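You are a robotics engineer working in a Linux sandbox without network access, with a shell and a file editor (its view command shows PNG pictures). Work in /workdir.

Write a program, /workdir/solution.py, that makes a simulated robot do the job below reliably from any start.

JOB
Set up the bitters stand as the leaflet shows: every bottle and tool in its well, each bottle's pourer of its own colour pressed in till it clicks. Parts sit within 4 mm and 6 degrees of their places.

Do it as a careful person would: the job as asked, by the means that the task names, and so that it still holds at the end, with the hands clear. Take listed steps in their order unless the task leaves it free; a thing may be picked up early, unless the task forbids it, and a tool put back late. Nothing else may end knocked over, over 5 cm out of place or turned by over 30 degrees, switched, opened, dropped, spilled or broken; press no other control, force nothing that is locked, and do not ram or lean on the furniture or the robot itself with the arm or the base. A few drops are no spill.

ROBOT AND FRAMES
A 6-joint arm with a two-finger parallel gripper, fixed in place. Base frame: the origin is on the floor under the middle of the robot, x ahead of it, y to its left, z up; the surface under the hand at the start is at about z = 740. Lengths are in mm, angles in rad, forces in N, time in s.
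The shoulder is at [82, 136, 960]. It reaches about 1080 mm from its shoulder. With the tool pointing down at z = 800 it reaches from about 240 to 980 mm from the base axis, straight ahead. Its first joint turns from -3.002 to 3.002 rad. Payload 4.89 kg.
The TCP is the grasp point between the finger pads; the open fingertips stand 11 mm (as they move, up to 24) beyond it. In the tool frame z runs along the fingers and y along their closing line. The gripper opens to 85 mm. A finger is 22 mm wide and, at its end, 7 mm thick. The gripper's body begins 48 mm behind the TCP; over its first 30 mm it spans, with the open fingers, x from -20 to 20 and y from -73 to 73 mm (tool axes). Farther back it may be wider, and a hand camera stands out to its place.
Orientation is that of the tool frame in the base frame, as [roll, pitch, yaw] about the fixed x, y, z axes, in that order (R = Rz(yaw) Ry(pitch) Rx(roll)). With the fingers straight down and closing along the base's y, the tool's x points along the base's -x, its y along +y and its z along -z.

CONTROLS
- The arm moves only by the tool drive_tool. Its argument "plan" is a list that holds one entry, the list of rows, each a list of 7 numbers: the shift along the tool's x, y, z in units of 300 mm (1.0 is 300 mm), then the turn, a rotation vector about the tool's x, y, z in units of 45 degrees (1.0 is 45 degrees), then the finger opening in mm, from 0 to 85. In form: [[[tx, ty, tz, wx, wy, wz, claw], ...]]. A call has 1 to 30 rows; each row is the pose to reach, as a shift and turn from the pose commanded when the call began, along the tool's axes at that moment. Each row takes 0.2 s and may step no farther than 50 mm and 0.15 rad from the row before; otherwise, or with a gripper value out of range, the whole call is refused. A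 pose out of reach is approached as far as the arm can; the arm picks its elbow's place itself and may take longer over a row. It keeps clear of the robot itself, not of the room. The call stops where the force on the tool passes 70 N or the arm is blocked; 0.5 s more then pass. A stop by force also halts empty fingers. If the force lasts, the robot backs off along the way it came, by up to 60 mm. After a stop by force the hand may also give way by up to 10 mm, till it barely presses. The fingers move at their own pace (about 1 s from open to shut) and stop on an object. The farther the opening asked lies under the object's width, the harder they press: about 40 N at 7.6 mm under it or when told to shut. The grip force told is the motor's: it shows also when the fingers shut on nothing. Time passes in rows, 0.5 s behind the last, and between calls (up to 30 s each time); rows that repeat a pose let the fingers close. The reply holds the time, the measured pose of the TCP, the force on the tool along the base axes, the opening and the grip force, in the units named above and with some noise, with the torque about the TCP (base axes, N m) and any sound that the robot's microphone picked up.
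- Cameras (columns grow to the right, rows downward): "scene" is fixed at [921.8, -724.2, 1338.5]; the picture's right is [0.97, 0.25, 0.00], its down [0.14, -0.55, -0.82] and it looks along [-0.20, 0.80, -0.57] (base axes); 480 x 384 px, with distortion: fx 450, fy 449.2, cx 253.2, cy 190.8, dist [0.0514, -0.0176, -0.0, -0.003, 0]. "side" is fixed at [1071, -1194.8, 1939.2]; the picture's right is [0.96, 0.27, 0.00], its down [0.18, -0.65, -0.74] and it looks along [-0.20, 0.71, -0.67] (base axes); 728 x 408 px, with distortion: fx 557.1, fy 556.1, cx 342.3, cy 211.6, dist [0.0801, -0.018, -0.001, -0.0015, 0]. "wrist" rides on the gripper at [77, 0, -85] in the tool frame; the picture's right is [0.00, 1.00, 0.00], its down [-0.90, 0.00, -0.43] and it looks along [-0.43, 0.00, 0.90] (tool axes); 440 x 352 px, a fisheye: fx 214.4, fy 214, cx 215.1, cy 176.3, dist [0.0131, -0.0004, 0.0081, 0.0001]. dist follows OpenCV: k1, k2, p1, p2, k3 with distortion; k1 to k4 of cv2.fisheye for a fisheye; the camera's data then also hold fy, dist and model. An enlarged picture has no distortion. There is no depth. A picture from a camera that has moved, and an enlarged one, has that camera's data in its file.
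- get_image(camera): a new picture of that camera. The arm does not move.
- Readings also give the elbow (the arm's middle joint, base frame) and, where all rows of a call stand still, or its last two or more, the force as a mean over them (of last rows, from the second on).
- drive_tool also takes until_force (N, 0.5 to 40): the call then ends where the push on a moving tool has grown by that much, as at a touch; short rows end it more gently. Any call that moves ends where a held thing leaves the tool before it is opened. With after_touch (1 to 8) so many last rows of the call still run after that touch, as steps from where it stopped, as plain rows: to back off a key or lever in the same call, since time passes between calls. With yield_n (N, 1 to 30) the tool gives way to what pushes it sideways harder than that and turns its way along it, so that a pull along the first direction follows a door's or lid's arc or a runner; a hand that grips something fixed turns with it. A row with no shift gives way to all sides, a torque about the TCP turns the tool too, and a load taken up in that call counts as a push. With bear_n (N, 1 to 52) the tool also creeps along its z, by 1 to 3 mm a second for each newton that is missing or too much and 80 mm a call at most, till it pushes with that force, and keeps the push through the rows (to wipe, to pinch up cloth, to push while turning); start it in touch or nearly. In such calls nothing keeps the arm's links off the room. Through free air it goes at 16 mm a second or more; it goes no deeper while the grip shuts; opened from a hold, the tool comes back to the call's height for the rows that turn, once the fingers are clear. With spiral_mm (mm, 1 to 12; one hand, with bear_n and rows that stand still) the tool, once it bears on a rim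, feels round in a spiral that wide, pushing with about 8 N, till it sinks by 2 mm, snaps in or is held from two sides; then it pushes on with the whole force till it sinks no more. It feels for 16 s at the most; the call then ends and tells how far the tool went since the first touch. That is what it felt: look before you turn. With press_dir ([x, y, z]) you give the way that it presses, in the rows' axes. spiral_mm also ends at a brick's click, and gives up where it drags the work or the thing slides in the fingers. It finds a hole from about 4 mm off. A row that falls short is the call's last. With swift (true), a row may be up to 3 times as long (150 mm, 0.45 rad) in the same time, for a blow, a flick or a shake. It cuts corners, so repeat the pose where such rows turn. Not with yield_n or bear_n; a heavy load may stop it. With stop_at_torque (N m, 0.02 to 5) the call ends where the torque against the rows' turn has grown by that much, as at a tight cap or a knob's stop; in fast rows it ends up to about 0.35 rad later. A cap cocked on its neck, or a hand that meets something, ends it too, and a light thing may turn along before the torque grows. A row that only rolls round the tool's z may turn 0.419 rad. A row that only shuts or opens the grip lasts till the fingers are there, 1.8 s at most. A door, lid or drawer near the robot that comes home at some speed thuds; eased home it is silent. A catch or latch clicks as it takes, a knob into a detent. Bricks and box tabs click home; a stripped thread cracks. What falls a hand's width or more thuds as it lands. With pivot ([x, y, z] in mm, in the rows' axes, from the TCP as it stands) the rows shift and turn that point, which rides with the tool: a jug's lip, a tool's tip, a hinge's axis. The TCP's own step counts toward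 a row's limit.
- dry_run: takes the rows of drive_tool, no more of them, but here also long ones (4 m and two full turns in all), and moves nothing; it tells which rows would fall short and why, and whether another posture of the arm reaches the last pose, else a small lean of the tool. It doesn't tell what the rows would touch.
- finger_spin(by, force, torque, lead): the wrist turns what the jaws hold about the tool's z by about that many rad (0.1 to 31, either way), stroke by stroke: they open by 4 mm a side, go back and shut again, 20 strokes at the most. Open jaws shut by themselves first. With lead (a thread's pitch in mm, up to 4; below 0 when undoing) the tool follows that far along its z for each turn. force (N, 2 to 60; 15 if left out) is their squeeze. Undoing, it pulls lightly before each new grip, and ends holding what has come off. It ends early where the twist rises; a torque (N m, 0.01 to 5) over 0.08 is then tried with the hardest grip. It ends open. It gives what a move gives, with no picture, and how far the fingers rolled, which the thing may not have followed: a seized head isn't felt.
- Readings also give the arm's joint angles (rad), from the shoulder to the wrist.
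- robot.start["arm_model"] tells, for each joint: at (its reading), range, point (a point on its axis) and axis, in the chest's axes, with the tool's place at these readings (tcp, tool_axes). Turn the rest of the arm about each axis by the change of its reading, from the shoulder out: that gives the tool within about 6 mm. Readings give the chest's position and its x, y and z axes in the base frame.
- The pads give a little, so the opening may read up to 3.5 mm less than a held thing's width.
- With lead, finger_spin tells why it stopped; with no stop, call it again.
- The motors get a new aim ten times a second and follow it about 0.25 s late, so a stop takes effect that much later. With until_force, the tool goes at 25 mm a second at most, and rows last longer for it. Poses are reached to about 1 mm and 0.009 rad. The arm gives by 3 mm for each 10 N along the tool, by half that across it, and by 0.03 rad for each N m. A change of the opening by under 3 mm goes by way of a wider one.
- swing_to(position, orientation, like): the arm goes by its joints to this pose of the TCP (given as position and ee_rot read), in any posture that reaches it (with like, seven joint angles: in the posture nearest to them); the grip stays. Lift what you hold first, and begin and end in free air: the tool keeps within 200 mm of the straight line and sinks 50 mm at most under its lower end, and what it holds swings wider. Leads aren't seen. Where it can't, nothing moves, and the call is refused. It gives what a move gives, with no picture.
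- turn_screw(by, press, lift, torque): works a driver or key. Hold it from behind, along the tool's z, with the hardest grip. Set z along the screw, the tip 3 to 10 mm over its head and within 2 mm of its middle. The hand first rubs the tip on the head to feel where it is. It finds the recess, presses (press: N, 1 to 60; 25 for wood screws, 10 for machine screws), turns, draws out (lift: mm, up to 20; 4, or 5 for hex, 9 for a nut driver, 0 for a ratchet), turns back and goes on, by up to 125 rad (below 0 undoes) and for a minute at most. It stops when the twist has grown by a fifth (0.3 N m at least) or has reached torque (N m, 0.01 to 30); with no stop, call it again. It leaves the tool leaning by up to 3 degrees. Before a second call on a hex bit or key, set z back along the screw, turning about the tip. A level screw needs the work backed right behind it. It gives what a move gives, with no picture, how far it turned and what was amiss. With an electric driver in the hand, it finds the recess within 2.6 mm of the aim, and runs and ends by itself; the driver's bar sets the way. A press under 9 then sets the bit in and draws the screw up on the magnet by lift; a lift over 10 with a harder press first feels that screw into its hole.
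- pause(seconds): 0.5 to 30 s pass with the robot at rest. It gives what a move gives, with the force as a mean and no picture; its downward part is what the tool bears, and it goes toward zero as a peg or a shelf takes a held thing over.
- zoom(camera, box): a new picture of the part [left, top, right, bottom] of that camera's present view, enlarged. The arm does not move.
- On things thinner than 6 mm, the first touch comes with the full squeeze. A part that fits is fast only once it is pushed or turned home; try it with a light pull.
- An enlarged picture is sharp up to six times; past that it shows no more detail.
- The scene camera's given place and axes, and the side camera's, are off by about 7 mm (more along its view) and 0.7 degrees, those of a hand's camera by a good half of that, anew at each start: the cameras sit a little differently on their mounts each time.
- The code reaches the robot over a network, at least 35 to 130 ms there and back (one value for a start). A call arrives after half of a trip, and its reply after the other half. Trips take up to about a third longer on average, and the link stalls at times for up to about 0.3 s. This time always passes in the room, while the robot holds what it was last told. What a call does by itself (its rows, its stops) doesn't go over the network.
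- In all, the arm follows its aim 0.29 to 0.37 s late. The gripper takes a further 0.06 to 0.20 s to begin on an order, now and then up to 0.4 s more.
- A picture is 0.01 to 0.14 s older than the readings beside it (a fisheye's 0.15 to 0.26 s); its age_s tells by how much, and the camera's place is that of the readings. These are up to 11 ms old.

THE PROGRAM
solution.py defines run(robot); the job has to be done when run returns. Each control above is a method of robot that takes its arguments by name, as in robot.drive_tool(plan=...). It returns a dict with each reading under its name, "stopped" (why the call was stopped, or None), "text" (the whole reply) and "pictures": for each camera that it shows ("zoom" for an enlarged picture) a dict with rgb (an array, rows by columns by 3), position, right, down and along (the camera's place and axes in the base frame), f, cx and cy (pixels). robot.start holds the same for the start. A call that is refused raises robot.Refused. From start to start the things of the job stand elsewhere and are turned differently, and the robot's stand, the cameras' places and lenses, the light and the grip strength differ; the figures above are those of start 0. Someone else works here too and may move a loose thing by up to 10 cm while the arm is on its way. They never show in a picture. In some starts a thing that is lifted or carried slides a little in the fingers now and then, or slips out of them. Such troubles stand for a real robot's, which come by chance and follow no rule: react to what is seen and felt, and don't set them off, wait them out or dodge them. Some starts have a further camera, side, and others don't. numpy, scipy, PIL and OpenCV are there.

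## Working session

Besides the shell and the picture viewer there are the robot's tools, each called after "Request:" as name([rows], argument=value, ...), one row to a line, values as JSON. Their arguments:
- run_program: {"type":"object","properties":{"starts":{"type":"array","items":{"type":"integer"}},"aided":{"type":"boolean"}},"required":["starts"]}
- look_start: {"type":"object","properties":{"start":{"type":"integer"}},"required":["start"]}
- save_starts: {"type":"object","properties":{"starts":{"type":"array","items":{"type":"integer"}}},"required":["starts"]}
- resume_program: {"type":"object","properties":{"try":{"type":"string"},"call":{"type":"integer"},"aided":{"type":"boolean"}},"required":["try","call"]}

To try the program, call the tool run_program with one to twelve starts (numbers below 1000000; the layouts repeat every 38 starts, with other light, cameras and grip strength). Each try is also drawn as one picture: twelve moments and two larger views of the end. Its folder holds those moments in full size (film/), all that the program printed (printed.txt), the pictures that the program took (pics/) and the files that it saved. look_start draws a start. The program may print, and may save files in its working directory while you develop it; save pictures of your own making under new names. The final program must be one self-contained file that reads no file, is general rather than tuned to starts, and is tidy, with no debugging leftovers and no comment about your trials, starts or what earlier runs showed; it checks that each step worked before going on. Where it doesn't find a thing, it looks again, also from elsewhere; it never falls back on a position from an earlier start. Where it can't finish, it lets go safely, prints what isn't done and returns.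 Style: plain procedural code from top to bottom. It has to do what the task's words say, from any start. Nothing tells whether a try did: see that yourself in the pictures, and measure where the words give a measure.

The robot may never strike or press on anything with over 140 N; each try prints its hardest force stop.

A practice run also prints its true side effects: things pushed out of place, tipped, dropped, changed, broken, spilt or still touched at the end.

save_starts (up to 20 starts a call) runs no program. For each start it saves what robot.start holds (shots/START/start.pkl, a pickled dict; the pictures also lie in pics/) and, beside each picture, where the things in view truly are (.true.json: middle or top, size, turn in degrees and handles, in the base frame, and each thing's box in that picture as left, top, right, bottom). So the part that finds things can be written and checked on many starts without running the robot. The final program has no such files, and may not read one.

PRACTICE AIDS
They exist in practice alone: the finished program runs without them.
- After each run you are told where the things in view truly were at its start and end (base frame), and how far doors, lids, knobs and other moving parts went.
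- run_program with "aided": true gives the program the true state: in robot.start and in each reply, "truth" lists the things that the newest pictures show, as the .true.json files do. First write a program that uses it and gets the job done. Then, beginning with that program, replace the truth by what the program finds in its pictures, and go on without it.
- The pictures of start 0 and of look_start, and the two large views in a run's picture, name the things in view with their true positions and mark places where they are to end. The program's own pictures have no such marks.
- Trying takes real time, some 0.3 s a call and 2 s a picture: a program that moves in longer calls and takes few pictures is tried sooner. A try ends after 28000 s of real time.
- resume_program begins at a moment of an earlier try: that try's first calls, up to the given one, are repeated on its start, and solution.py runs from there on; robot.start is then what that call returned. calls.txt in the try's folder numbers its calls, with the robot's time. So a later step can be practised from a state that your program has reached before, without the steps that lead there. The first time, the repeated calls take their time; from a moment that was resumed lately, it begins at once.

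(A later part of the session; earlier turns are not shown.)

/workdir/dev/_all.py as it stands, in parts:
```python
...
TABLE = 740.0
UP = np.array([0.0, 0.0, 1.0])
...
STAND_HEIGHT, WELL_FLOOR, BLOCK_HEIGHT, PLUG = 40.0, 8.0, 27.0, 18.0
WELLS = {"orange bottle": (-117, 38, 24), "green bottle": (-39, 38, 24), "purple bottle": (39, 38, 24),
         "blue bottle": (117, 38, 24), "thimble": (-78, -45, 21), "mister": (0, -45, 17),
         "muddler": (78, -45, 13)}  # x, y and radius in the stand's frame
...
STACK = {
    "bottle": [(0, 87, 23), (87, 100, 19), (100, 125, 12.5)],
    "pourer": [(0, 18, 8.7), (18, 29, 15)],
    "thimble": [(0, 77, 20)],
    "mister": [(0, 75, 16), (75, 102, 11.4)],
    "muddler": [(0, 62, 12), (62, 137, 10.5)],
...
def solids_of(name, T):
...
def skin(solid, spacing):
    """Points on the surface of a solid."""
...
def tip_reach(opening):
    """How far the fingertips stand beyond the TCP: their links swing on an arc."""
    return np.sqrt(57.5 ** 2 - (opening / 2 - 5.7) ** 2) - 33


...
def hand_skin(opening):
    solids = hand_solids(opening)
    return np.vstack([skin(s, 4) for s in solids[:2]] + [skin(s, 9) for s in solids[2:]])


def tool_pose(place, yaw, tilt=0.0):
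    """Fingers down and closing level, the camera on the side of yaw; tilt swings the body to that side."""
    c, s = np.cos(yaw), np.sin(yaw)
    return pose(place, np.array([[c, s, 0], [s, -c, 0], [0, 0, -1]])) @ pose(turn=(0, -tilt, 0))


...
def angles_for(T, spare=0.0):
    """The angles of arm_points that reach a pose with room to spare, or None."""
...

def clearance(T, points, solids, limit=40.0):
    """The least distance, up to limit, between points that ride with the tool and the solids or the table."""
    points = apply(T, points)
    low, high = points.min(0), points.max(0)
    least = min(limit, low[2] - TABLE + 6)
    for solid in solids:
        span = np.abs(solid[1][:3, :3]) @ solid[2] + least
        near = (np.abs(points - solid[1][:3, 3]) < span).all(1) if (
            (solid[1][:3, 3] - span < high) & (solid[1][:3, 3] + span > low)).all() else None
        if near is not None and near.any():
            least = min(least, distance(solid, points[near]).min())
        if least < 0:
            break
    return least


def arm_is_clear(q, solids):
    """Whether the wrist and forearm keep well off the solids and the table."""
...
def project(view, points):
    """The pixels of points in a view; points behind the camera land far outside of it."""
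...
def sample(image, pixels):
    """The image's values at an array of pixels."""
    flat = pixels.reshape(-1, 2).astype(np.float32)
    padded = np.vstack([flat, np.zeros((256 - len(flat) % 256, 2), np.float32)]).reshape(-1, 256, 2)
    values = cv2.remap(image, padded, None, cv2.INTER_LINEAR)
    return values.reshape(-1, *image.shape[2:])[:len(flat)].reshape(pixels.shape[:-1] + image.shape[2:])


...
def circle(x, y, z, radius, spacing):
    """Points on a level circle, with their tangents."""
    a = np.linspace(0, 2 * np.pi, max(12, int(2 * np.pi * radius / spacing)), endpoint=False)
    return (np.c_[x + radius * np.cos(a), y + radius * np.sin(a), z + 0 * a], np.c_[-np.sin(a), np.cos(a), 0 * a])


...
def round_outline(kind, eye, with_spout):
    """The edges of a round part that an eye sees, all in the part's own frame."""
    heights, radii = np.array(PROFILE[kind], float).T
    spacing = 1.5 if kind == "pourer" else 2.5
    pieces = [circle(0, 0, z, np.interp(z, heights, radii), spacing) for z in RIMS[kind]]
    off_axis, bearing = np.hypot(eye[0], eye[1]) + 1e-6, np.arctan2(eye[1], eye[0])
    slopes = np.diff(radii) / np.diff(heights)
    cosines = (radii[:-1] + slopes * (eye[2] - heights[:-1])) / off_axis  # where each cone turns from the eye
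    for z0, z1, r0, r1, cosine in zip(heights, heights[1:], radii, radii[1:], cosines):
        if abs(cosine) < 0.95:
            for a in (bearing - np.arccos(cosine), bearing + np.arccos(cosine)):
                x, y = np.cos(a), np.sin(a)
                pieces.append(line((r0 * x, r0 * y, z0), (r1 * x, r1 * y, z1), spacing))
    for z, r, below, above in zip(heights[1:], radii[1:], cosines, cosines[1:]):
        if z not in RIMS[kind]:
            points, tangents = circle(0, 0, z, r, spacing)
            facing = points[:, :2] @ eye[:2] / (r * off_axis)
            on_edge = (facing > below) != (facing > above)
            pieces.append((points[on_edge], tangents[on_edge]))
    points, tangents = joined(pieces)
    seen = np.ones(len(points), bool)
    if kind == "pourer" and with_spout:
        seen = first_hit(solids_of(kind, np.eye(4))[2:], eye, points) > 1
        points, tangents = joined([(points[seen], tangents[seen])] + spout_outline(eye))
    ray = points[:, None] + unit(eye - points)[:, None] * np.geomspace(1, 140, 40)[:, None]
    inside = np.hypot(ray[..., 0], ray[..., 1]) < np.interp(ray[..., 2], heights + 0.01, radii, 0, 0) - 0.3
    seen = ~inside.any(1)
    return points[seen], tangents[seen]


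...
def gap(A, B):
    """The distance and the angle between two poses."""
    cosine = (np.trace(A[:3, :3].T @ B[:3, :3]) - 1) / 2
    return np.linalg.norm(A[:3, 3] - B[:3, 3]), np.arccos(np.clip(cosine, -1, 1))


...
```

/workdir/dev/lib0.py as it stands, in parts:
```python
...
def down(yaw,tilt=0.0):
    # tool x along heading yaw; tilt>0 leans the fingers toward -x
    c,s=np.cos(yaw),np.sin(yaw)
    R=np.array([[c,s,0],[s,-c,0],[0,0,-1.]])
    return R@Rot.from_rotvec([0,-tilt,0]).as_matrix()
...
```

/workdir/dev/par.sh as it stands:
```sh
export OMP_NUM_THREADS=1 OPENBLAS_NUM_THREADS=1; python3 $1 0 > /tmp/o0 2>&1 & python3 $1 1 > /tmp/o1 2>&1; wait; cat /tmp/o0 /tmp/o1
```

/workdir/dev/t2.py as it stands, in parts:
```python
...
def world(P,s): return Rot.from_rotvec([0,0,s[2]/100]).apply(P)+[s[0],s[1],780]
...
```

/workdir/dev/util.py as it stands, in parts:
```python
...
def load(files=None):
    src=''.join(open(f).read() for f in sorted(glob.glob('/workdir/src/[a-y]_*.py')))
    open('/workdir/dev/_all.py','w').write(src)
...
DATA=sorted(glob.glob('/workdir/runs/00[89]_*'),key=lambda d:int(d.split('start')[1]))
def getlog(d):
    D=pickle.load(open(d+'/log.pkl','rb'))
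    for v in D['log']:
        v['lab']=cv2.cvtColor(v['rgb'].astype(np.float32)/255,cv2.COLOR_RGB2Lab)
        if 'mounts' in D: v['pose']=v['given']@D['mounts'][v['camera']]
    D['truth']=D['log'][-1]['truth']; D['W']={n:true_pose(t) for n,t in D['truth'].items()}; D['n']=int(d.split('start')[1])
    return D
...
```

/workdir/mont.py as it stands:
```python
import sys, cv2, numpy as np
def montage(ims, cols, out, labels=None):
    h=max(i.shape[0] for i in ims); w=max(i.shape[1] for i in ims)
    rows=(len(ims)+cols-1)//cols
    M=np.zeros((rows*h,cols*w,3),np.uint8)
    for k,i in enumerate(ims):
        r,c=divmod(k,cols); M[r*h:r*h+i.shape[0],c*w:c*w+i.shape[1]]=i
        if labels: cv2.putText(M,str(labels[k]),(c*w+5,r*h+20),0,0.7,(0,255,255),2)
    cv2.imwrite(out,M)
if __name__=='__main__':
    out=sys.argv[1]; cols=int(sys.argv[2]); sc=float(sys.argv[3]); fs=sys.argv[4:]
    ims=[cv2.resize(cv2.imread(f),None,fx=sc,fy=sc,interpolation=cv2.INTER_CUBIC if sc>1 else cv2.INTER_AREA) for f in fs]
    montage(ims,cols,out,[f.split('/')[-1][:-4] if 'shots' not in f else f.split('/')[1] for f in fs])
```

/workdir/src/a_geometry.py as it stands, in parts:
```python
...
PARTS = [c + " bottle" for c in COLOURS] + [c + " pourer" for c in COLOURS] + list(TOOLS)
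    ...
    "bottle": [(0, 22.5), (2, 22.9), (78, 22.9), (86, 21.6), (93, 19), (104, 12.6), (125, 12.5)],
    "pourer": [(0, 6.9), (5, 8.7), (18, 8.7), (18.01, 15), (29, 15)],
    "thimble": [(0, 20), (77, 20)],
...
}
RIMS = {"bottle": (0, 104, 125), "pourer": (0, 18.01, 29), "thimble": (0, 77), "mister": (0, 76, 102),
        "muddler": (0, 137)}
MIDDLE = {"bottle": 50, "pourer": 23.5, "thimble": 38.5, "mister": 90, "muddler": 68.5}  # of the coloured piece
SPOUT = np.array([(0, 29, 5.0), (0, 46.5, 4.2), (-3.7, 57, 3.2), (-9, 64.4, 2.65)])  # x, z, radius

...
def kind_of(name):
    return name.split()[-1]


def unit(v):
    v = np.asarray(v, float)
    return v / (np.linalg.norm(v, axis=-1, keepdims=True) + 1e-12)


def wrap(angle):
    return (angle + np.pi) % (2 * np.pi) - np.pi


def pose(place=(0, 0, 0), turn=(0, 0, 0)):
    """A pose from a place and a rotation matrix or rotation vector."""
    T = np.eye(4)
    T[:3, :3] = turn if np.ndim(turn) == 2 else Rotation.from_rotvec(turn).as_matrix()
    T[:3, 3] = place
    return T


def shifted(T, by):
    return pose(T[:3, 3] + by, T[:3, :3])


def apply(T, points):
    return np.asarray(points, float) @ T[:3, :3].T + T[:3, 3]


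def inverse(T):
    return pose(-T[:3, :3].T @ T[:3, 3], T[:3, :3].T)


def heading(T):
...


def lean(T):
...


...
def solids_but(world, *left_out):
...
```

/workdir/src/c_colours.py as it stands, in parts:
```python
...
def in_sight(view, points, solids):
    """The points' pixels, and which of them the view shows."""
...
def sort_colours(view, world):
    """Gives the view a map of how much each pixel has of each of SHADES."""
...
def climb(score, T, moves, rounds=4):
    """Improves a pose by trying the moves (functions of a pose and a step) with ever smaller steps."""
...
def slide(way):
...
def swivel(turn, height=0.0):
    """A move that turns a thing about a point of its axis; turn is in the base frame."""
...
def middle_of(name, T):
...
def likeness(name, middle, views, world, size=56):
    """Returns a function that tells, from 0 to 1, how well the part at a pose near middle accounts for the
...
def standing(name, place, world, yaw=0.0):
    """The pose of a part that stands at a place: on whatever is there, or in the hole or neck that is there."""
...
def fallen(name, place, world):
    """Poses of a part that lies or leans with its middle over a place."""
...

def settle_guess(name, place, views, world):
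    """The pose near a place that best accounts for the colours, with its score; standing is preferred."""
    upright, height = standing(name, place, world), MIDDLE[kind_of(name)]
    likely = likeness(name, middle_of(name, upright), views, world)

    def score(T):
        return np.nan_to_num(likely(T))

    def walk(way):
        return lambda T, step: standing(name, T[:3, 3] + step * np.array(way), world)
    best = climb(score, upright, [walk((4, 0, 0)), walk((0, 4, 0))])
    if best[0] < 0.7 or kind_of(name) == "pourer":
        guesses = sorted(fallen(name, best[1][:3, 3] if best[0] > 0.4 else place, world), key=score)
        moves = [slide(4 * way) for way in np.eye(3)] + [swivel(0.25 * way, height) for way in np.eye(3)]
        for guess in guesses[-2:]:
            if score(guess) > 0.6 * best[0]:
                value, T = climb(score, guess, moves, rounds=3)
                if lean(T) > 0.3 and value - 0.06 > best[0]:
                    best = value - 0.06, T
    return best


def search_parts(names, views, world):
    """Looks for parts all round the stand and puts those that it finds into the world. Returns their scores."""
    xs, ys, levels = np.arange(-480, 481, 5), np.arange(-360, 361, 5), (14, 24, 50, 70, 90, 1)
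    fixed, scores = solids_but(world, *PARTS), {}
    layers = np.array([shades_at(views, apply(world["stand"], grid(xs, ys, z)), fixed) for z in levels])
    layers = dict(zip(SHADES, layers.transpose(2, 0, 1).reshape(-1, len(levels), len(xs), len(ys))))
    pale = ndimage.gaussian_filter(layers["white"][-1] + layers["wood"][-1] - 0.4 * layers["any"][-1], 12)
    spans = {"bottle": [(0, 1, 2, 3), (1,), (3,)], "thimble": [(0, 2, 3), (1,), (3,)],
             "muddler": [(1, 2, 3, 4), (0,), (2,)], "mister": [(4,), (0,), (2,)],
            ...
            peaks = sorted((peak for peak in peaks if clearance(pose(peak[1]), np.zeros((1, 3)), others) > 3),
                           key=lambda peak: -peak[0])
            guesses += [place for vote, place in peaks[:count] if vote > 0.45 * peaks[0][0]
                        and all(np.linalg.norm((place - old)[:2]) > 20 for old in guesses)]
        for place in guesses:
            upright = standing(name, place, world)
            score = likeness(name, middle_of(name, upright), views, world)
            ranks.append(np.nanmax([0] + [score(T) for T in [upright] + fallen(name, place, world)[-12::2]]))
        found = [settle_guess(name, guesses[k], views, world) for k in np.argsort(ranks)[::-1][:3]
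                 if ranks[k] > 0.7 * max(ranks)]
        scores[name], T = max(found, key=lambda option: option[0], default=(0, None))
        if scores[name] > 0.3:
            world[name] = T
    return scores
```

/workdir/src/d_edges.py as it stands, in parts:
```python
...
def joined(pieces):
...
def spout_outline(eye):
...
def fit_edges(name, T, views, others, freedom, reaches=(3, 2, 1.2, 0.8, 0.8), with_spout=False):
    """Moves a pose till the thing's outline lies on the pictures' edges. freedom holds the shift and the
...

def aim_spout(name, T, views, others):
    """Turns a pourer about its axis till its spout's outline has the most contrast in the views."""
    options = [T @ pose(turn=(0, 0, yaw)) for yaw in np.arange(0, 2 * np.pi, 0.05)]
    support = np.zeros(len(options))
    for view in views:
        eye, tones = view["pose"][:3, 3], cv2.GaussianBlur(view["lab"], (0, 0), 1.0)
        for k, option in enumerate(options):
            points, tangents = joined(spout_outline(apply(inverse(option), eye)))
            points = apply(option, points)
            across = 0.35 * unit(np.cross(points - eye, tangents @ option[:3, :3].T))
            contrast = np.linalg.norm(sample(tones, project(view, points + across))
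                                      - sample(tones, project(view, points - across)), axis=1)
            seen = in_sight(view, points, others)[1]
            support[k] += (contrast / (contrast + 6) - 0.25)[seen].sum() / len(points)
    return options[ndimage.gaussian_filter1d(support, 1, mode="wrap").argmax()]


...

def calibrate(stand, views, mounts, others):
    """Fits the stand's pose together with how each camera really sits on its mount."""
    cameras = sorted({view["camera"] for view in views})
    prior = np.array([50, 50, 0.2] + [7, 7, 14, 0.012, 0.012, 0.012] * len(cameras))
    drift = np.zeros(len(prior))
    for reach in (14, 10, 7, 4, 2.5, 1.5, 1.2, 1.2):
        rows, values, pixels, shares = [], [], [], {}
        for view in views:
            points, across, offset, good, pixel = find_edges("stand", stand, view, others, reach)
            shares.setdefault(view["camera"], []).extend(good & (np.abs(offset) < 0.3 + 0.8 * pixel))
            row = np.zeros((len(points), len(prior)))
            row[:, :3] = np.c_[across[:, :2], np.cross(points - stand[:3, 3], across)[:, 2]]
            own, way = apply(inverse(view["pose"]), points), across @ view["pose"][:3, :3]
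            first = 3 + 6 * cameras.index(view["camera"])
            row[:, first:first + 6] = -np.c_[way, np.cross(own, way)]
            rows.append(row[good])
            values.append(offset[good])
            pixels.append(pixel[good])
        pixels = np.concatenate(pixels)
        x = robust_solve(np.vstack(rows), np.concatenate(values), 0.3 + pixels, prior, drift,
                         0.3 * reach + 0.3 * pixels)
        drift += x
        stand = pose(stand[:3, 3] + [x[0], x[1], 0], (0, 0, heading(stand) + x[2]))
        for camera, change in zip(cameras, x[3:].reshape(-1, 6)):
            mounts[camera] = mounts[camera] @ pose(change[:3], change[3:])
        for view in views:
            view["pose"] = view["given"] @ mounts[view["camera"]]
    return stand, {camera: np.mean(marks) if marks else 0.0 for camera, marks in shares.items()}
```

View /workdir/v/a.png

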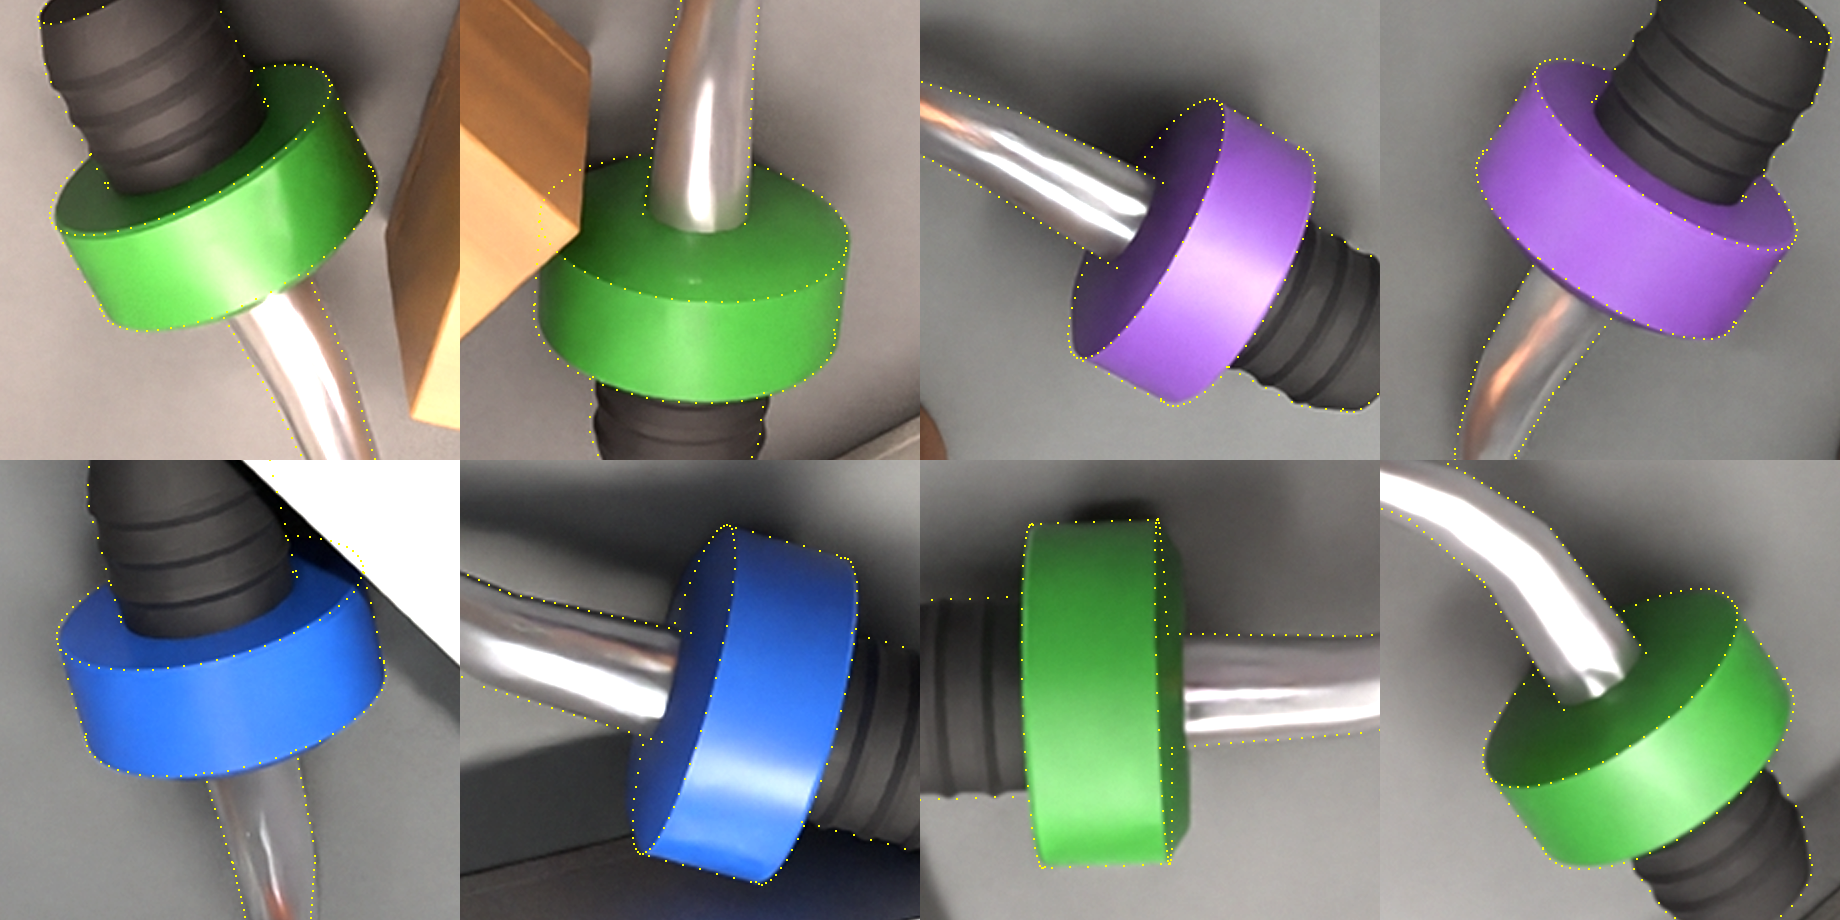

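```bash
cd /workdir && python3 - <<'E'
s=open('src/a_geometry.py').read()
s=s.replace('(18, 8.7), (18.01, 15), (29, 15)]','(18.2, 8.9), (18.3, 14.9), (29, 15), (31, 9)]').replace('(0, 18.01, 29)','(0, 18.3, 29)').replace('[(0, 29, 5.0), (0, 46.5','[(0, 30, 4.8), (0, 46.5')
open('src/a_geometry.py','w').write(s)

s=open('src/c_colours.py').read()
a=s.index('def settle_guess'); b=s.index('def search_parts')
search=s[b:]; s=s[:a].rstrip()+'\n'
open('src/c_colours.py','w').write(s)
search=search.replace('''        found = [settle_guess(name, guesses[k], views, world) for k in np.argsort(ranks)[::-1][:3]
                 if ranks[k] > 0.7 * max(ranks)]
        scores[name], T = max(found, key=lambda option: option[0], default=(0, None))
        if scores[name] > 0.3:''','''        found = [measure(name, guesses[k], views, world, rough=True) for k in np.argsort(ranks)[::-1][:3]
                 if ranks[k] > 0.7 * max(ranks)]
        scores[name], T = max(found, key=lambda option: option[0], default=(0, None))
        if scores[name] > 0.3:''')
s=open('src/d_edges.py').read()
a=s.index('def aim_spout'); b=s.index('def calibrate')
s=s[:a]+s[b:].rstrip()+'''


# ---------------------------------------------------------------- finding and measuring the parts

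# What fit_edges may change: shifts along and turns about the thing's own axes.
ON_FLOOR, ANY_WAY, SHIFT_ONLY = (5, 5, 0.3, 1e-5, 1e-5, 1e-5), (4, 4, 4, 0.2, 0.2, 0.2), (1, 1, 1, 1e-5, 1e-5, 1e-5)


def aim_spout(name, T, views, others):
    """Turns a pourer about its axis till its spout's outline has the most contrast in the views."""
    yaws = np.arange(0, 2 * np.pi, np.pi / 90)
    support = np.zeros(len(yaws))
    for view in views:
        eye, tones = view["pose"][:3, 3], cv2.GaussianBlur(view["lab"], (0, 0), 1.0)
        as_seen = fit_edges(name, T, [view], others, SHIFT_ONLY, (1.2, 0.8))[0]
        options = [as_seen @ pose(turn=(0, 0, yaw)) for yaw in yaws]
        outlines = [joined(spout_outline(apply(inverse(option), eye))) for option in options]
        points, tangents = joined([(apply(option, p), t @ option[:3, :3].T) for option, (p, t) in zip(options, outlines)])
        across = 0.3 * unit(np.cross(points - eye, tangents))
        contrast = np.linalg.norm(sample(tones, project(view, points + across))
                                  - sample(tones, project(view, points - across)), axis=1)
        worth = (contrast / (contrast + 6) - 0.25) * in_sight(view, points, others)[1]
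        support += [piece.mean() for piece in np.split(worth, np.cumsum([len(p) for p, _ in outlines])[:-1])]
    return T @ pose(turn=(0, 0, yaws[ndimage.gaussian_filter1d(support, 1.2, mode="wrap").argmax()]))


def measure(name, place, views, world, rough=False):
    """The pose of a part near a place, standing or fallen, and how sure that is from 0 to 1: first from its
    colours, then from its edges. Returns (sureness, pose)."""
    upright, others, kind = standing(name, place, world), solids_but(world, name), kind_of(name)
    likely = likeness(name, middle_of(name, upright), views, world)

    def colours(T):
        return np.nan_to_num(likely(T))

    def fitted(T, freedom, reaches):
        T, share = fit_edges(name, T, views, others, freedom, reaches)
        return share * min(1.0, colours(T) / 0.7), T

    def walk(way):
        return lambda T, step: standing(name, T[:3, 3] + step * np.array(way), world)
    upright = climb(colours, upright, [walk((4, 0, 0)), walk((0, 4, 0))], rounds=3)[1]
    options = [fitted(upright, ON_FLOOR, (4, 3, 2, 1.2, 0.8))]
    if options[0][0] < 0.8 and not rough:
        options += [fitted(shifted(upright, way), ON_FLOOR, (3, 2, 1.2, 0.8))
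                    for way in ((4, 0, 0), (-4, 0, 0), (0, 4, 0), (0, -4, 0))]
    best = max(options, key=lambda option: option[0])
    if best[0] < (0.82 if kind == "pourer" else 0.55):
        guesses = sorted(fallen(name, upright[:3, 3] if colours(upright) > 0.4 else place, world), key=colours)
        moves = [slide(4 * way) for way in np.eye(3)] + [swivel(0.2 * way, MIDDLE[kind]) for way in np.eye(3)]
        for guess in guesses[-2 if rough else -8:]:
            for start in (guess, climb(colours, guess, moves, rounds=2)[1])[rough:]:
                sureness, T = fitted(start, ANY_WAY, (4, 3, 3, 2, 2, 1.2, 0.8)[3 * rough:])
                if 0.15 < lean(T) < 2.1 and sureness - 0.06 > best[0]:
                    best = sureness - 0.06, T
    sureness, T = best
    if kind == "pourer" and not rough:
        T = aim_spout(name, T, [view for view in views if "model" not in view], others)
        if lean(T) > 0.15:
            T = fit_edges(name, T, views, others, ANY_WAY, (1, 0.7), with_spout=True)[0]
    return sureness, T


'''+search
open('src/d_edges.py','w').write(s)
E
cd dev && cat > t6.py <<'E'
from util import *
ims=[]
for d in DATA[int(sys.argv[1])::2]:
    D=getlog(d); W0=pickle.load(open(d+'/W.pkl','rb')); o=[]; t0=time.time()
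    W={k:W0[k] for k in ('stand','leaflet','block')}
    V=[sort_colours(v,W) for v in D['log'] if v['tag'] in('survey','stand')]; S=search_parts(PARTS,V,W); t1=time.time()
    pickle.dump(W,open(d+'/W.pkl','wb'))
    for n in PARTS:
        t=D['truth'][n]; vs=[sort_colours(v,W) for v in D['log'] if v['tag']==n]
        if n not in W: o.append(n+' MISSING'); continue
        e=apply(W[n],(0,0,t['size'][2]/2))-t['centre']
        if np.linalg.norm(e)>3 or S[n]<0.6 or abs(np.degrees(lean(W[n]))-t['tilt'])>12: o.append(f"\n   survey {n} {e.round(1)} {S[n]:.2f} t{np.degrees(lean(W[n])):.0f}/{t['tilt']}")
        q,T=measure(n,middle_of(n,W[n]),vs,W); e=apply(T,(0,0,t['size'][2]/2))-t['centre']
        ye=np.degrees(wrap(heading(T)-np.radians(t['yaw']))) if 'pourer' in n else 0
        if np.hypot(*e[:2])>1.8 or q<0.65 or abs(ye)>3 or t['tilt'] or lean(T)>0.01: o.append(f"\n   close {n} {e.round(1)} {q:.2f} t{np.degrees(lean(T)):.0f}/{t['tilt']} y{ye:.0f}")
    print(D['n'],round(t1-t0),round(time.time()-t1),*o)
E
sh par.sh t6.py
```

```text
0 18 10 
   close purple pourer [0.2 0.3 1.1] 0.73 t66/67 y-10
3 18 15 
   survey green bottle [4.  8.7 0.5] 0.65 t0/0 
   survey orange pourer [ 4.3 -3.2  2.4] 0.89 t0/36 
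   close orange pourer [0.3 0.6 1.7] 0.86 t36/36 y-1 
   close blue pourer [0.4 0.8 0.9] 0.93 t0/0 y-3 
   close muddler [0.9 1.7 0.5] 0.94 t0/0 y0
7 18 14 
   close purple pourer [0.2 1.4 1.5] 0.74 t89/90 y-7
10 21 15 
   close green bottle [2.4 3.8 0.5] 0.42 t0/0 y0
15 18 13 
   close blue pourer [-0.1  1.2  1.1] 0.85 t66/67 y1
20 21 18 
   close green pourer [-0.6 -0.7  0.7] 0.74 t0/0 y-3
37 15 9 
   survey green pourer [ 3.3 -5.3  2.4] 0.89 t0/37 
   close green pourer [-0.3 -0.8  0.5] 0.88 t37/37 y-2
2 19 13 
   survey green pourer [-1.7  2.7 12.6] 0.74 t46/90 
   close green pourer [ 0.6 -0.3  0.1] 0.81 t90/90 y-2
4 16 18 
   close orange bottle [1.8 1.9 0.5] 0.65 t0/0 y0 
   close orange pourer [-0.4  1.   0.6] 0.64 t0/0 y-1 
   close purple pourer [-0.6  0.5  0.5] 0.61 t0/0 y2 
   close blue pourer [1.5 0.1 2.3] 0.60 t88/90 y0
8 21 18
13 17 20 
   close green pourer [-0.2  1.5  1.6] 0.70 t85/85 y12
17 21 14 
   close purple pourer [-0.5 -0.8  1.2] 0.87 t89/90 y-1 
   close blue pourer [-0.5 -0.8  0.9] 0.84 t89/90 y3
23 14 16 
   close green pourer [-0.4  0.8  2.1] 0.86 t90/90 y1 
   close purple pourer [-0.3  1.4  0.6] 0.64 t0/0 y0 
   close muddler [-0.9  1.8  0.5] 0.98 t0/0 y0
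```

```bash
cd /workdir && python3 - <<'E'
s=open('src/d_edges.py').read()
s=s.replace('''    off_axis, bearing = np.hypot''','''    pieces += [circle(0, 0, 125, 9.4, spacing)] if kind == "bottle" else []
    off_axis, bearing = np.hypot''')
s=s.replace('''        options += [fitted(shifted(upright, way), ON_FLOOR, (3, 2, 1.2, 0.8))
                    for way in ((4, 0, 0), (-4, 0, 0), (0, 4, 0), (0, -4, 0))]''','''        options += [fitted(shifted(upright, way), ON_FLOOR, (3, 2, 1.2, 0.8)) for way in circle(0, 0, 0, 5, 3)[0][::2]]''')
open('src/d_edges.py','w').write(s)
E
cat > src/f_plans.py <<'E'


# ---------------------------------------------------------------- planning grips

# Where a part may be held: height on its axis, width there, how far the fingertips pass it, and reluctance.
GRIPS = {
    "bottle": [(116, 25, 9, 0), (60, 46, 10, 3)],
    "pourer": [(23.5, 30, 8, 0), (23.5, 30, 3.5, 0.7), (46, 9, 5, 5)],
    "thimble": [(63, 40, 10, 0), (42, 40, 8, 3)],
    "mister": [(60, 32, 11, 0), (89, 23, 9, 0.7)],
    "muddler": [(118, 21, 12, 0), (80, 19, 3, 3)],
}
YAWS = np.arange(24) * np.pi / 12
SKY = TABLE + 160  # above anything that stands loose on the table


def host_of(name):
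    return name.split()[0] + " bottle" if kind_of(name) == "pourer" else "stand"


def seat_of(name, world):
    """The pose in which the leaflet shows a part."""
    if kind_of(name) == "pourer":
        return pose(apply(world[host_of(name)], (0, 0, 125 - PLUG)), (0, 0, heading(world["stand"])))
    return world["stand"] @ pose((*WELLS[name][:2], WELL_FLOOR))


def above(tool):
    """The pose straight above from which the hand looks down and comes down."""
    return shifted(tool, max(45, SKY - apply(tool, hand_skin(40))[:, 2].min()) * UP)


def surroundings(world, name):
    """The solids that the fingers may come very near to when at a part, and those that need more room."""
    firm = {"stand", "block", host_of(name)} & set(world)
    return [solid for other in firm for solid in solids_of(other, world[other])], solids_but(world, name, *firm)


def crowding(tool, width, opening, firm, loose):
    """How cramped it is for the hand to come down to a pose, shut and rise again; inf where it cannot."""
    angles = [angles_for(tool, 1), angles_for(above(tool), 0.5)]
    if any(q is None for q in angles) or abs(angles[0][5] - angles[1][5]) > 1:
        return np.inf
    if apply(tool, hand_skin(round(width)))[:, 2].min() < TABLE + 2:
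        return np.inf
    to_firm, to_loose = 5.0, 14.0
    for rise, jaws in [(0, opening), (0, width)] + [(rise, opening) for rise in (10, 22, 36, 52, 70, 90, 115)]:
        T, points = shifted(tool, rise * UP), hand_skin(round(jaws))
        to_firm, to_loose = clearance(T, points, firm, to_firm), clearance(T, points, loose, to_loose, table=False)
        if to_firm < 1.2 or to_loose < 3:
            return np.inf
    return (5 - to_firm) / 3 + (14 - to_loose) ** 2 / 30 if arm_is_clear(angles[0], firm + loose) else np.inf


def grips_on(name, T):
    """All ways to hold a part at a pose, with the closing line level: (reluctance, tool pose, width)."""
    axis, body = T[:3, 2], solids_of(name, T)[:len(STACK[kind_of(name)])]
    yaws = YAWS if lean(T) < 0.1 else np.arctan2(axis[1], axis[0]) + np.array([0, np.pi])
    for height, width, depth, reluctance in GRIPS[kind_of(name)]:
        for tilt in np.arange(-6, 7) * 0.15:
            for yaw in yaws:
                tool = tool_pose(apply(T, (0, 0, height)), yaw, tilt) @ pose((0, 0, depth - tip_reach(width)))
                slant = np.arccos(np.clip(-tool[:3, 2] @ axis, -1, 1))
                if slant > 1.15 or clearance(tool, hand_skin(width + 3), body, 2, table=False) < 0.3:
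                    if lean(T) < 0.1:
                        break
                    continue
                yield reluctance + 2 * slant ** 2 + slant + tilt ** 2 + 0.3 * max(tilt, 0), tool, width


def plan_release(name, in_hand, width, seat, world, near):
    """The best tool pose to set a held part on a seat, as (cost, pose); the pose is None if there is none.
    A pourer's spout is to point the seat's way, else it has to be turned afterwards."""
    (firm, loose), best, roll = surroundings(world, name), (np.inf, None), angles_for(near)[5]
    options = []
    for yaw in YAWS:
        tool = seat @ pose(turn=(0, 0, yaw)) @ inverse(in_hand)
        q = angles_for(tool, 1)
        if q is not None:
            amiss = 2.5 + abs(wrap(yaw)) / 2 if yaw and kind_of(name) == "pourer" else 0
            options.append((amiss + 0.15 * abs(q[5] - roll) + max(0, abs(q[5]) - 2.7) * 3, tool))
    for cost, tool in sorted(options, key=lambda option: option[0]):
        if cost < best[0]:
            cost += crowding(tool, width, width + 10, firm, loose)
            best = (cost, tool) if cost < best[0] else best
    return best


def plan_move(name, seat, world, near):
    """The best grip to bring a part to a seat with: (tool pose, width, opening), or None."""
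    (firm, loose), best, T = surroundings(world, name), (np.inf, None), world[name]
    options = [(cost + 0.3 * gap(tool, near)[1], tool, width) for cost, tool, width in grips_on(name, T)]
    for cost, tool, width in sorted(options, key=lambda option: option[0]):
        if cost >= best[0] - 0.2:
            break
        extra, opening = min((penalty + crowding(tool, width, width + spare, firm, loose), width + spare)
                             for spare, penalty in ((18, 0), (11, 0.5), (6, 1.5)))
        if cost + extra < best[0] - 0.2:
            cost += extra + plan_release(name, inverse(tool) @ T, width, seat, world, tool)[0]
            best = (cost, (tool, width, opening)) if cost < best[0] else best
    global COST
    COST = best[0]
    return best[1]
E
python3 - <<'E'
s=open('/workdir/src/a_geometry.py').read()
s=s.replace('def clearance(T, points, solids, limit=40.0):','def clearance(T, points, solids, limit=40.0, table=True):').replace('least = min(limit, low[2] - TABLE + 6)','least = min(limit, low[2] - TABLE + 6) if table else limit')
open('/workdir/src/a_geometry.py','w').write(s)
E
cd dev && cat > t7.py <<'E'
from util import *
import _all,os
ORDER=[PARTS[i] for i in (0,1,2,3,4,5,6,7,10,9,8)]
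for d in DATA[int(sys.argv[1])::2]:
    if os.path.exists(d+'/W2.pkl'): W=pickle.load(open(d+'/W2.pkl','rb'))
    else:
        D=getlog(d); W=pickle.load(open(d+'/W.pkl','rb'))
        for n in PARTS: W[n]=measure(n,middle_of(n,W[n]),[sort_colours(v,W) for v in D['log'] if v['tag']==n],W)[1]
        pickle.dump(W,open(d+'/W2.pkl','wb'))
    near=tool_pose((600,0,1000),np.pi); o=[]; t0=time.time()
    for n in ORDER:
        seat=seat_of(n,W); p=plan_move(n,seat,W,near)
        if p is None: o.append(f'\n   {n} NONE lean {np.degrees(lean(W[n])):.0f}')
        else:
            tool,w,op=p; c,rel=plan_release(n,inverse(tool)@W[n],w,seat,W,tool); near=rel
            tw=np.degrees(wrap(heading(rel@inverse(tool)@W[n])-heading(seat))) if 'pourer' in n else 0
            if _all.COST>2: o.append(f'\n   {n} cost {_all.COST:.1f} lean {np.degrees(lean(W[n])):.0f} w{w}+{op-w} tilt {180-np.degrees(lean(tool)):.0f} {180-np.degrees(lean(rel)):.0f} twist {tw:.0f}')
        W[n]=seat
    print(d.split('start')[1],round(time.time()-t0),*o)
E
sh par.sh t7.py
```

```text
0 40 
   purple pourer cost 7.2 lean 66 w30+18 tilt 17 49 twist 75
3 33 
   orange pourer cost 2.8 lean 36 w30+18 tilt 0 36 twist -0 
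   green pourer cost 2.5 lean 0 w30+18 tilt 0 0 twist 0 
   blue pourer cost 2.9 lean 0 w30+18 tilt 26 26 twist 0
7 44 
   purple pourer NONE lean 89 
   blue pourer cost 2.3 lean 0 w30+18 tilt 0 0 twist 0
10 43
15 41 
   blue pourer cost 4.4 lean 66 w30+18 tilt 17 49 twist 0
20 46 
   orange pourer cost 2.3 lean 0 w30+18 tilt 0 0 twist 0
37 48 
   green pourer cost 6.6 lean 37 w30+18 tilt 9 46 twist 0 
   blue pourer cost 2.3 lean 0 w30+18 tilt 0 0 twist 0
2 55 
   orange pourer cost 3.6 lean 0 w30+11 tilt 17 17 twist 0 
   green pourer NONE lean 90 
   blue pourer cost 6.2 lean 0 w9+18 tilt 26 26 twist 0
4 63 
   orange pourer cost 3.5 lean 0 w30+18 tilt 9 9 twist 0 
   blue pourer NONE lean 88
8 40 
   green pourer cost 2.3 lean 0 w30+18 tilt 0 0 twist 0 
   blue pourer cost 3.2 lean 0 w30+11 tilt 26 26 twist 0
13 53 
   green pourer NONE lean 85
17 29 
   purple pourer NONE lean 89 
   blue pourer cost 11.6 lean 89 w9+18 tilt 43 46 twist -45
23 23 
   green pourer NONE lean 90 
   blue pourer cost 2.4 lean 0 w30+18 tilt 0 0 twist 0
```

```bash
cd /workdir/dev && cat >> util.py <<'E'
COL={'orange':(0,120,255),'green':(0,170,0),'purple':(200,0,160),'blue':(255,80,0),'thimble':(60,90,180),'mister':(0,200,220),'muddler':(20,50,100),'stand':(90,150,200),'block':(150,150,150),'leaflet':(0,0,0)}
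def topview(W,c,span=130,px=450,extra=()):
    im=np.full((px,px,3),255,np.uint8); R=inverse(pose(c,W['stand'][:3,:3])); k=px/2/span
    def poly(s,col):
        p=apply(R,skin(s,5)); cv2.polylines(im,[cv2.convexHull((np.c_[p[:,0],-p[:,1]]*k+px/2).astype(np.int32))],True,col,1)
    for n,T in W.items():
        for s in solids_of(n,T): poly(s,COL[n.split()[0]])
    for s in extra: poly(s,(0,0,255))
    b=apply(R,(0,0,740)); b=unit(b[:2]*[1,-1]); cv2.arrowedLine(im,(40,40),tuple((40+35*b).astype(int)),(0,0,0),2)
    return im
E
cat > t8.py <<'E'
from util import *
ims=[]
for k,n in ((2,'green pourer'),(4,'blue pourer'),(7,'purple pourer'),(13,'green pourer'),(17,'purple pourer'),(17,'blue pourer'),(23,'green pourer'),(2,'blue pourer')):
    d=[d for d in DATA if d.endswith(f'start{k}')][0]; W=pickle.load(open(d+'/W2.pkl','rb'))
    for m in PARTS[:PARTS.index(n)]: W[m]=seat_of(m,W)
    firm,loose=surroundings(W,n); o=[]
    for c,tool,w in grips_on(n,W[n]):
        if lean(W[n])<.1: break
        o.append(f"w{w} t{180-np.degrees(lean(tool)):.0f} ik{int(angles_for(tool,1) is not None)} z{apply(tool,hand_skin(w))[:,2].min()-740:.0f} f{clearance(tool,hand_skin(w+6),firm,20,False):.0f} l{clearance(tool,hand_skin(w+6),loose,20,False):.0f}")
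    print(k,n,np.linalg.norm(W[n][:2,3]).round(),' | '.join(x for x in o if 'ik1' in x), sum('ik0' in x for x in o))
    ims.append(topview(W,middle_of(n,W[n])))
montage(ims,4,'../v/a.png')
E
python3 t8.py
```

```text
2 green pourer 965.0 w30 t34 ik1 z2 f-14 l-7 | w30 t26 ik1 z3 f-14 l-12 | w30 t26 ik1 z3 f-14 l-2 | w30 t34 ik1 z2 f-14 l-2 | w30 t34 ik1 z6 f-12 l-5 | w30 t26 ik1 z7 f-13 l-10 | w30 t26 ik1 z7 f-13 l-2 | w30 t34 ik1 z6 f-12 l-2 | w9 t34 ik1 z5 f-3 l-2 | w9 t26 ik1 z6 f-5 l-1 | w9 t26 ik1 z6 f-5 l-2 | w9 t34 ik1 z5 f-3 l-2 12
4 blue pourer 834.0 w30 t52 ik1 z3 f20 l-10 | w30 t43 ik1 z4 f20 l-11 | w30 t34 ik1 z4 f20 l-7 | w30 t26 ik1 z5 f20 l-1 | w30 t26 ik1 z5 f20 l-1 | w30 t34 ik1 z4 f20 l-7 | w30 t43 ik1 z4 f20 l-11 | w30 t52 ik1 z3 f20 l-10 | w30 t52 ik1 z6 f20 l-11 | w30 t43 ik1 z7 f20 l-11 | w30 t34 ik1 z8 f20 l-7 | w30 t26 ik1 z9 f20 l-1 | w30 t26 ik1 z9 f20 l-1 | w30 t34 ik1 z8 f20 l-7 | w30 t43 ik1 z7 f20 l-11 | w30 t52 ik1 z6 f20 l-11 | w9 t52 ik1 z6 f20 l-5 | w9 t43 ik1 z7 f20 l-5 | w9 t34 ik1 z7 f20 l-4 | w9 t26 ik1 z8 f20 l-5 | w9 t26 ik1 z8 f20 l-5 | w9 t34 ik1 z7 f20 l-4 | w9 t43 ik1 z7 f20 l-5 | w9 t52 ik1 z6 f20 l-5 0
7 purple pourer 797.0 w30 t52 ik1 z3 f-6 l-12 | w30 t43 ik1 z3 f-13 l-13 | w30 t34 ik1 z3 f-14 l-17 | w30 t26 ik1 z4 f-14 l-17 | w30 t26 ik1 z4 f-14 l-17 | w30 t34 ik1 z3 f-14 l-17 | w30 t43 ik1 z3 f-13 l-13 | w30 t52 ik1 z3 f-6 l-12 | w30 t52 ik1 z5 f-10 l-10 | w30 t43 ik1 z6 f-2 l-12 | w30 t34 ik1 z7 f-13 l-15 | w30 t26 ik1 z8 f-13 l-16 | w30 t26 ik1 z8 f-13 l-16 | w30 t34 ik1 z7 f-13 l-15 | w30 t43 ik1 z6 f-2 l-12 | w30 t52 ik1 z5 f-10 l-10 | w9 t52 ik1 z5 f-19 l12 | w9 t43 ik1 z6 f-17 l8 | w9 t34 ik1 z6 f-9 l4 | w9 t26 ik1 z7 f-2 l-2 | w9 t26 ik1 z7 f-2 l-2 | w9 t34 ik1 z6 f-9 l4 | w9 t43 ik1 z6 f-17 l8 | w9 t52 ik1 z5 f-19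 l12 0
13 green pourer 825.0 w30 t52 ik1 z3 f-10 l-4 | w30 t43 ik1 z3 f-6 l-17 | w30 t34 ik1 z4 f-1 l-8 | w30 t26 ik1 z5 f2 l-0 | w30 t26 ik1 z5 f2 l-0 | w30 t34 ik1 z4 f-1 l-3 | w30 t43 ik1 z3 f-13 l-6 | w30 t52 ik1 z3 f-19 l-6 | w30 t52 ik1 z6 f-11 l-3 | w30 t43 ik1 z7 f-6 l-19 | w30 t34 ik1 z8 f-3 l-8 | w30 t26 ik1 z9 f2 l0 | w30 t26 ik1 z9 f2 l-0 | w30 t34 ik1 z8 f-3 l-5 | w30 t43 ik1 z7 f-10 l-8 | w30 t52 ik1 z6 f-20 l-8 | w9 t52 ik1 z7 f-15 l-14 | w9 t43 ik1 z8 f-10 l-9 | w9 t34 ik1 z8 f-7 l-20 | w9 t26 ik1 z9 f-5 l-11 | w9 t26 ik1 z9 f-5 l-9 | w9 t34 ik1 z8 f-7 l-9 | w9 t43 ik1 z8 f-10 l-9 | w9 t52 ik1 z7 f-20 l-11 0
17 purple pourer 761.0 w30 t52 ik1 z2 f20 l-17 | w30 t43 ik1 z3 f20 l-17 | w30 t34 ik1 z3 f20 l-10 | w30 t26 ik1 z4 f20 l-2 | w30 t26 ik1 z4 f20 l-2 | w30 t34 ik1 z3 f20 l-10 | w30 t43 ik1 z3 f20 l-17 | w30 t52 ik1 z2 f20 l-17 | w30 t52 ik1 z5 f20 l-19 | w30 t43 ik1 z6 f20 l-17 | w30 t34 ik1 z7 f20 l-9 | w30 t26 ik1 z8 f20 l-1 | w30 t26 ik1 z8 f20 l-1 | w30 t34 ik1 z7 f20 l-9 | w30 t43 ik1 z6 f20 l-17 | w30 t52 ik1 z5 f20 l-19 | w9 t52 ik1 z5 f20 l-18 | w9 t43 ik1 z5 f20 l-18 | w9 t34 ik1 z6 f20 l-18 | w9 t26 ik1 z7 f20 l-15 | w9 t26 ik1 z7 f20 l-15 | w9 t34 ik1 z6 f20 l-18 | w9 t43 ik1 z5 f20 l-18 | w9 t52 ik1 z5 f20 l-18 0
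17 blue pourer 801.0 w30 t52 ik1 z2 f-9 l10 | w30 t43 ik1 z2 f-10 l9 | w30 t34 ik1 z3 f-11 l11 | w30 t26 ik1 z4 f-11 l17 | w30 t26 ik1 z4 f-11 l17 | w30 t34 ik1 z3 f-11 l11 | w30 t43 ik1 z2 f-10 l9 | w30 t52 ik1 z2 f-9 l10 | w30 t52 ik1 z5 f-7 l9 | w30 t43 ik1 z6 f-8 l10 | w30 t34 ik1 z7 f-8 l10 | w30 t26 ik1 z8 f-9 l16 | w30 t26 ik1 z8 f-9 l16 | w30 t34 ik1 z7 f-8 l10 | w30 t43 ik1 z6 f-8 l10 | w30 t52 ik1 z5 f-7 l9 | w9 t52 ik1 z4 f11 l15 | w9 t43 ik1 z5 f11 l12 | w9 t34 ik1 z6 f11 l12 | w9 t26 ik1 z7 f10 l12 | w9 t26 ik1 z7 f10 l12 | w9 t34 ik1 z6 f11 l12 | w9 t43 ik1 z5 f11 l12 | w9 t52 ik1 z4 f11 l15 0
23 green pourer 874.0 w30 t52 ik1 z3 f18 l-17 | w30 t43 ik1 z4 f17 l-16 | w30 t34 ik1 z4 f17 l-13 | w30 t26 ik1 z5 f17 l-10 | w30 t26 ik1 z5 f17 l-10 | w30 t34 ik1 z4 f17 l-13 | w30 t43 ik1 z4 f17 l-16 | w30 t52 ik1 z3 f18 l-17 | w30 t52 ik1 z6 f20 l-18 | w30 t43 ik1 z7 f20 l-17 | w30 t34 ik1 z8 f20 l-14 | w30 t26 ik1 z9 f19 l-11 | w30 t26 ik1 z9 f19 l-11 | w30 t34 ik1 z8 f20 l-14 | w30 t43 ik1 z7 f20 l-17 | w30 t52 ik1 z6 f20 l-18 | w9 t52 ik1 z5 f20 l-18 | w9 t43 ik1 z6 f20 l-19 | w9 t34 ik1 z7 f20 l-18 | w9 t26 ik1 z8 f20 l-18 | w9 t26 ik1 z8 f20 l-18 | w9 t34 ik1 z7 f20 l-18 | w9 t43 ik1 z6 f20 l-19 | w9 t52 ik1 z5 f20 l-18 0
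2 blue pourer 1054.0  0
```

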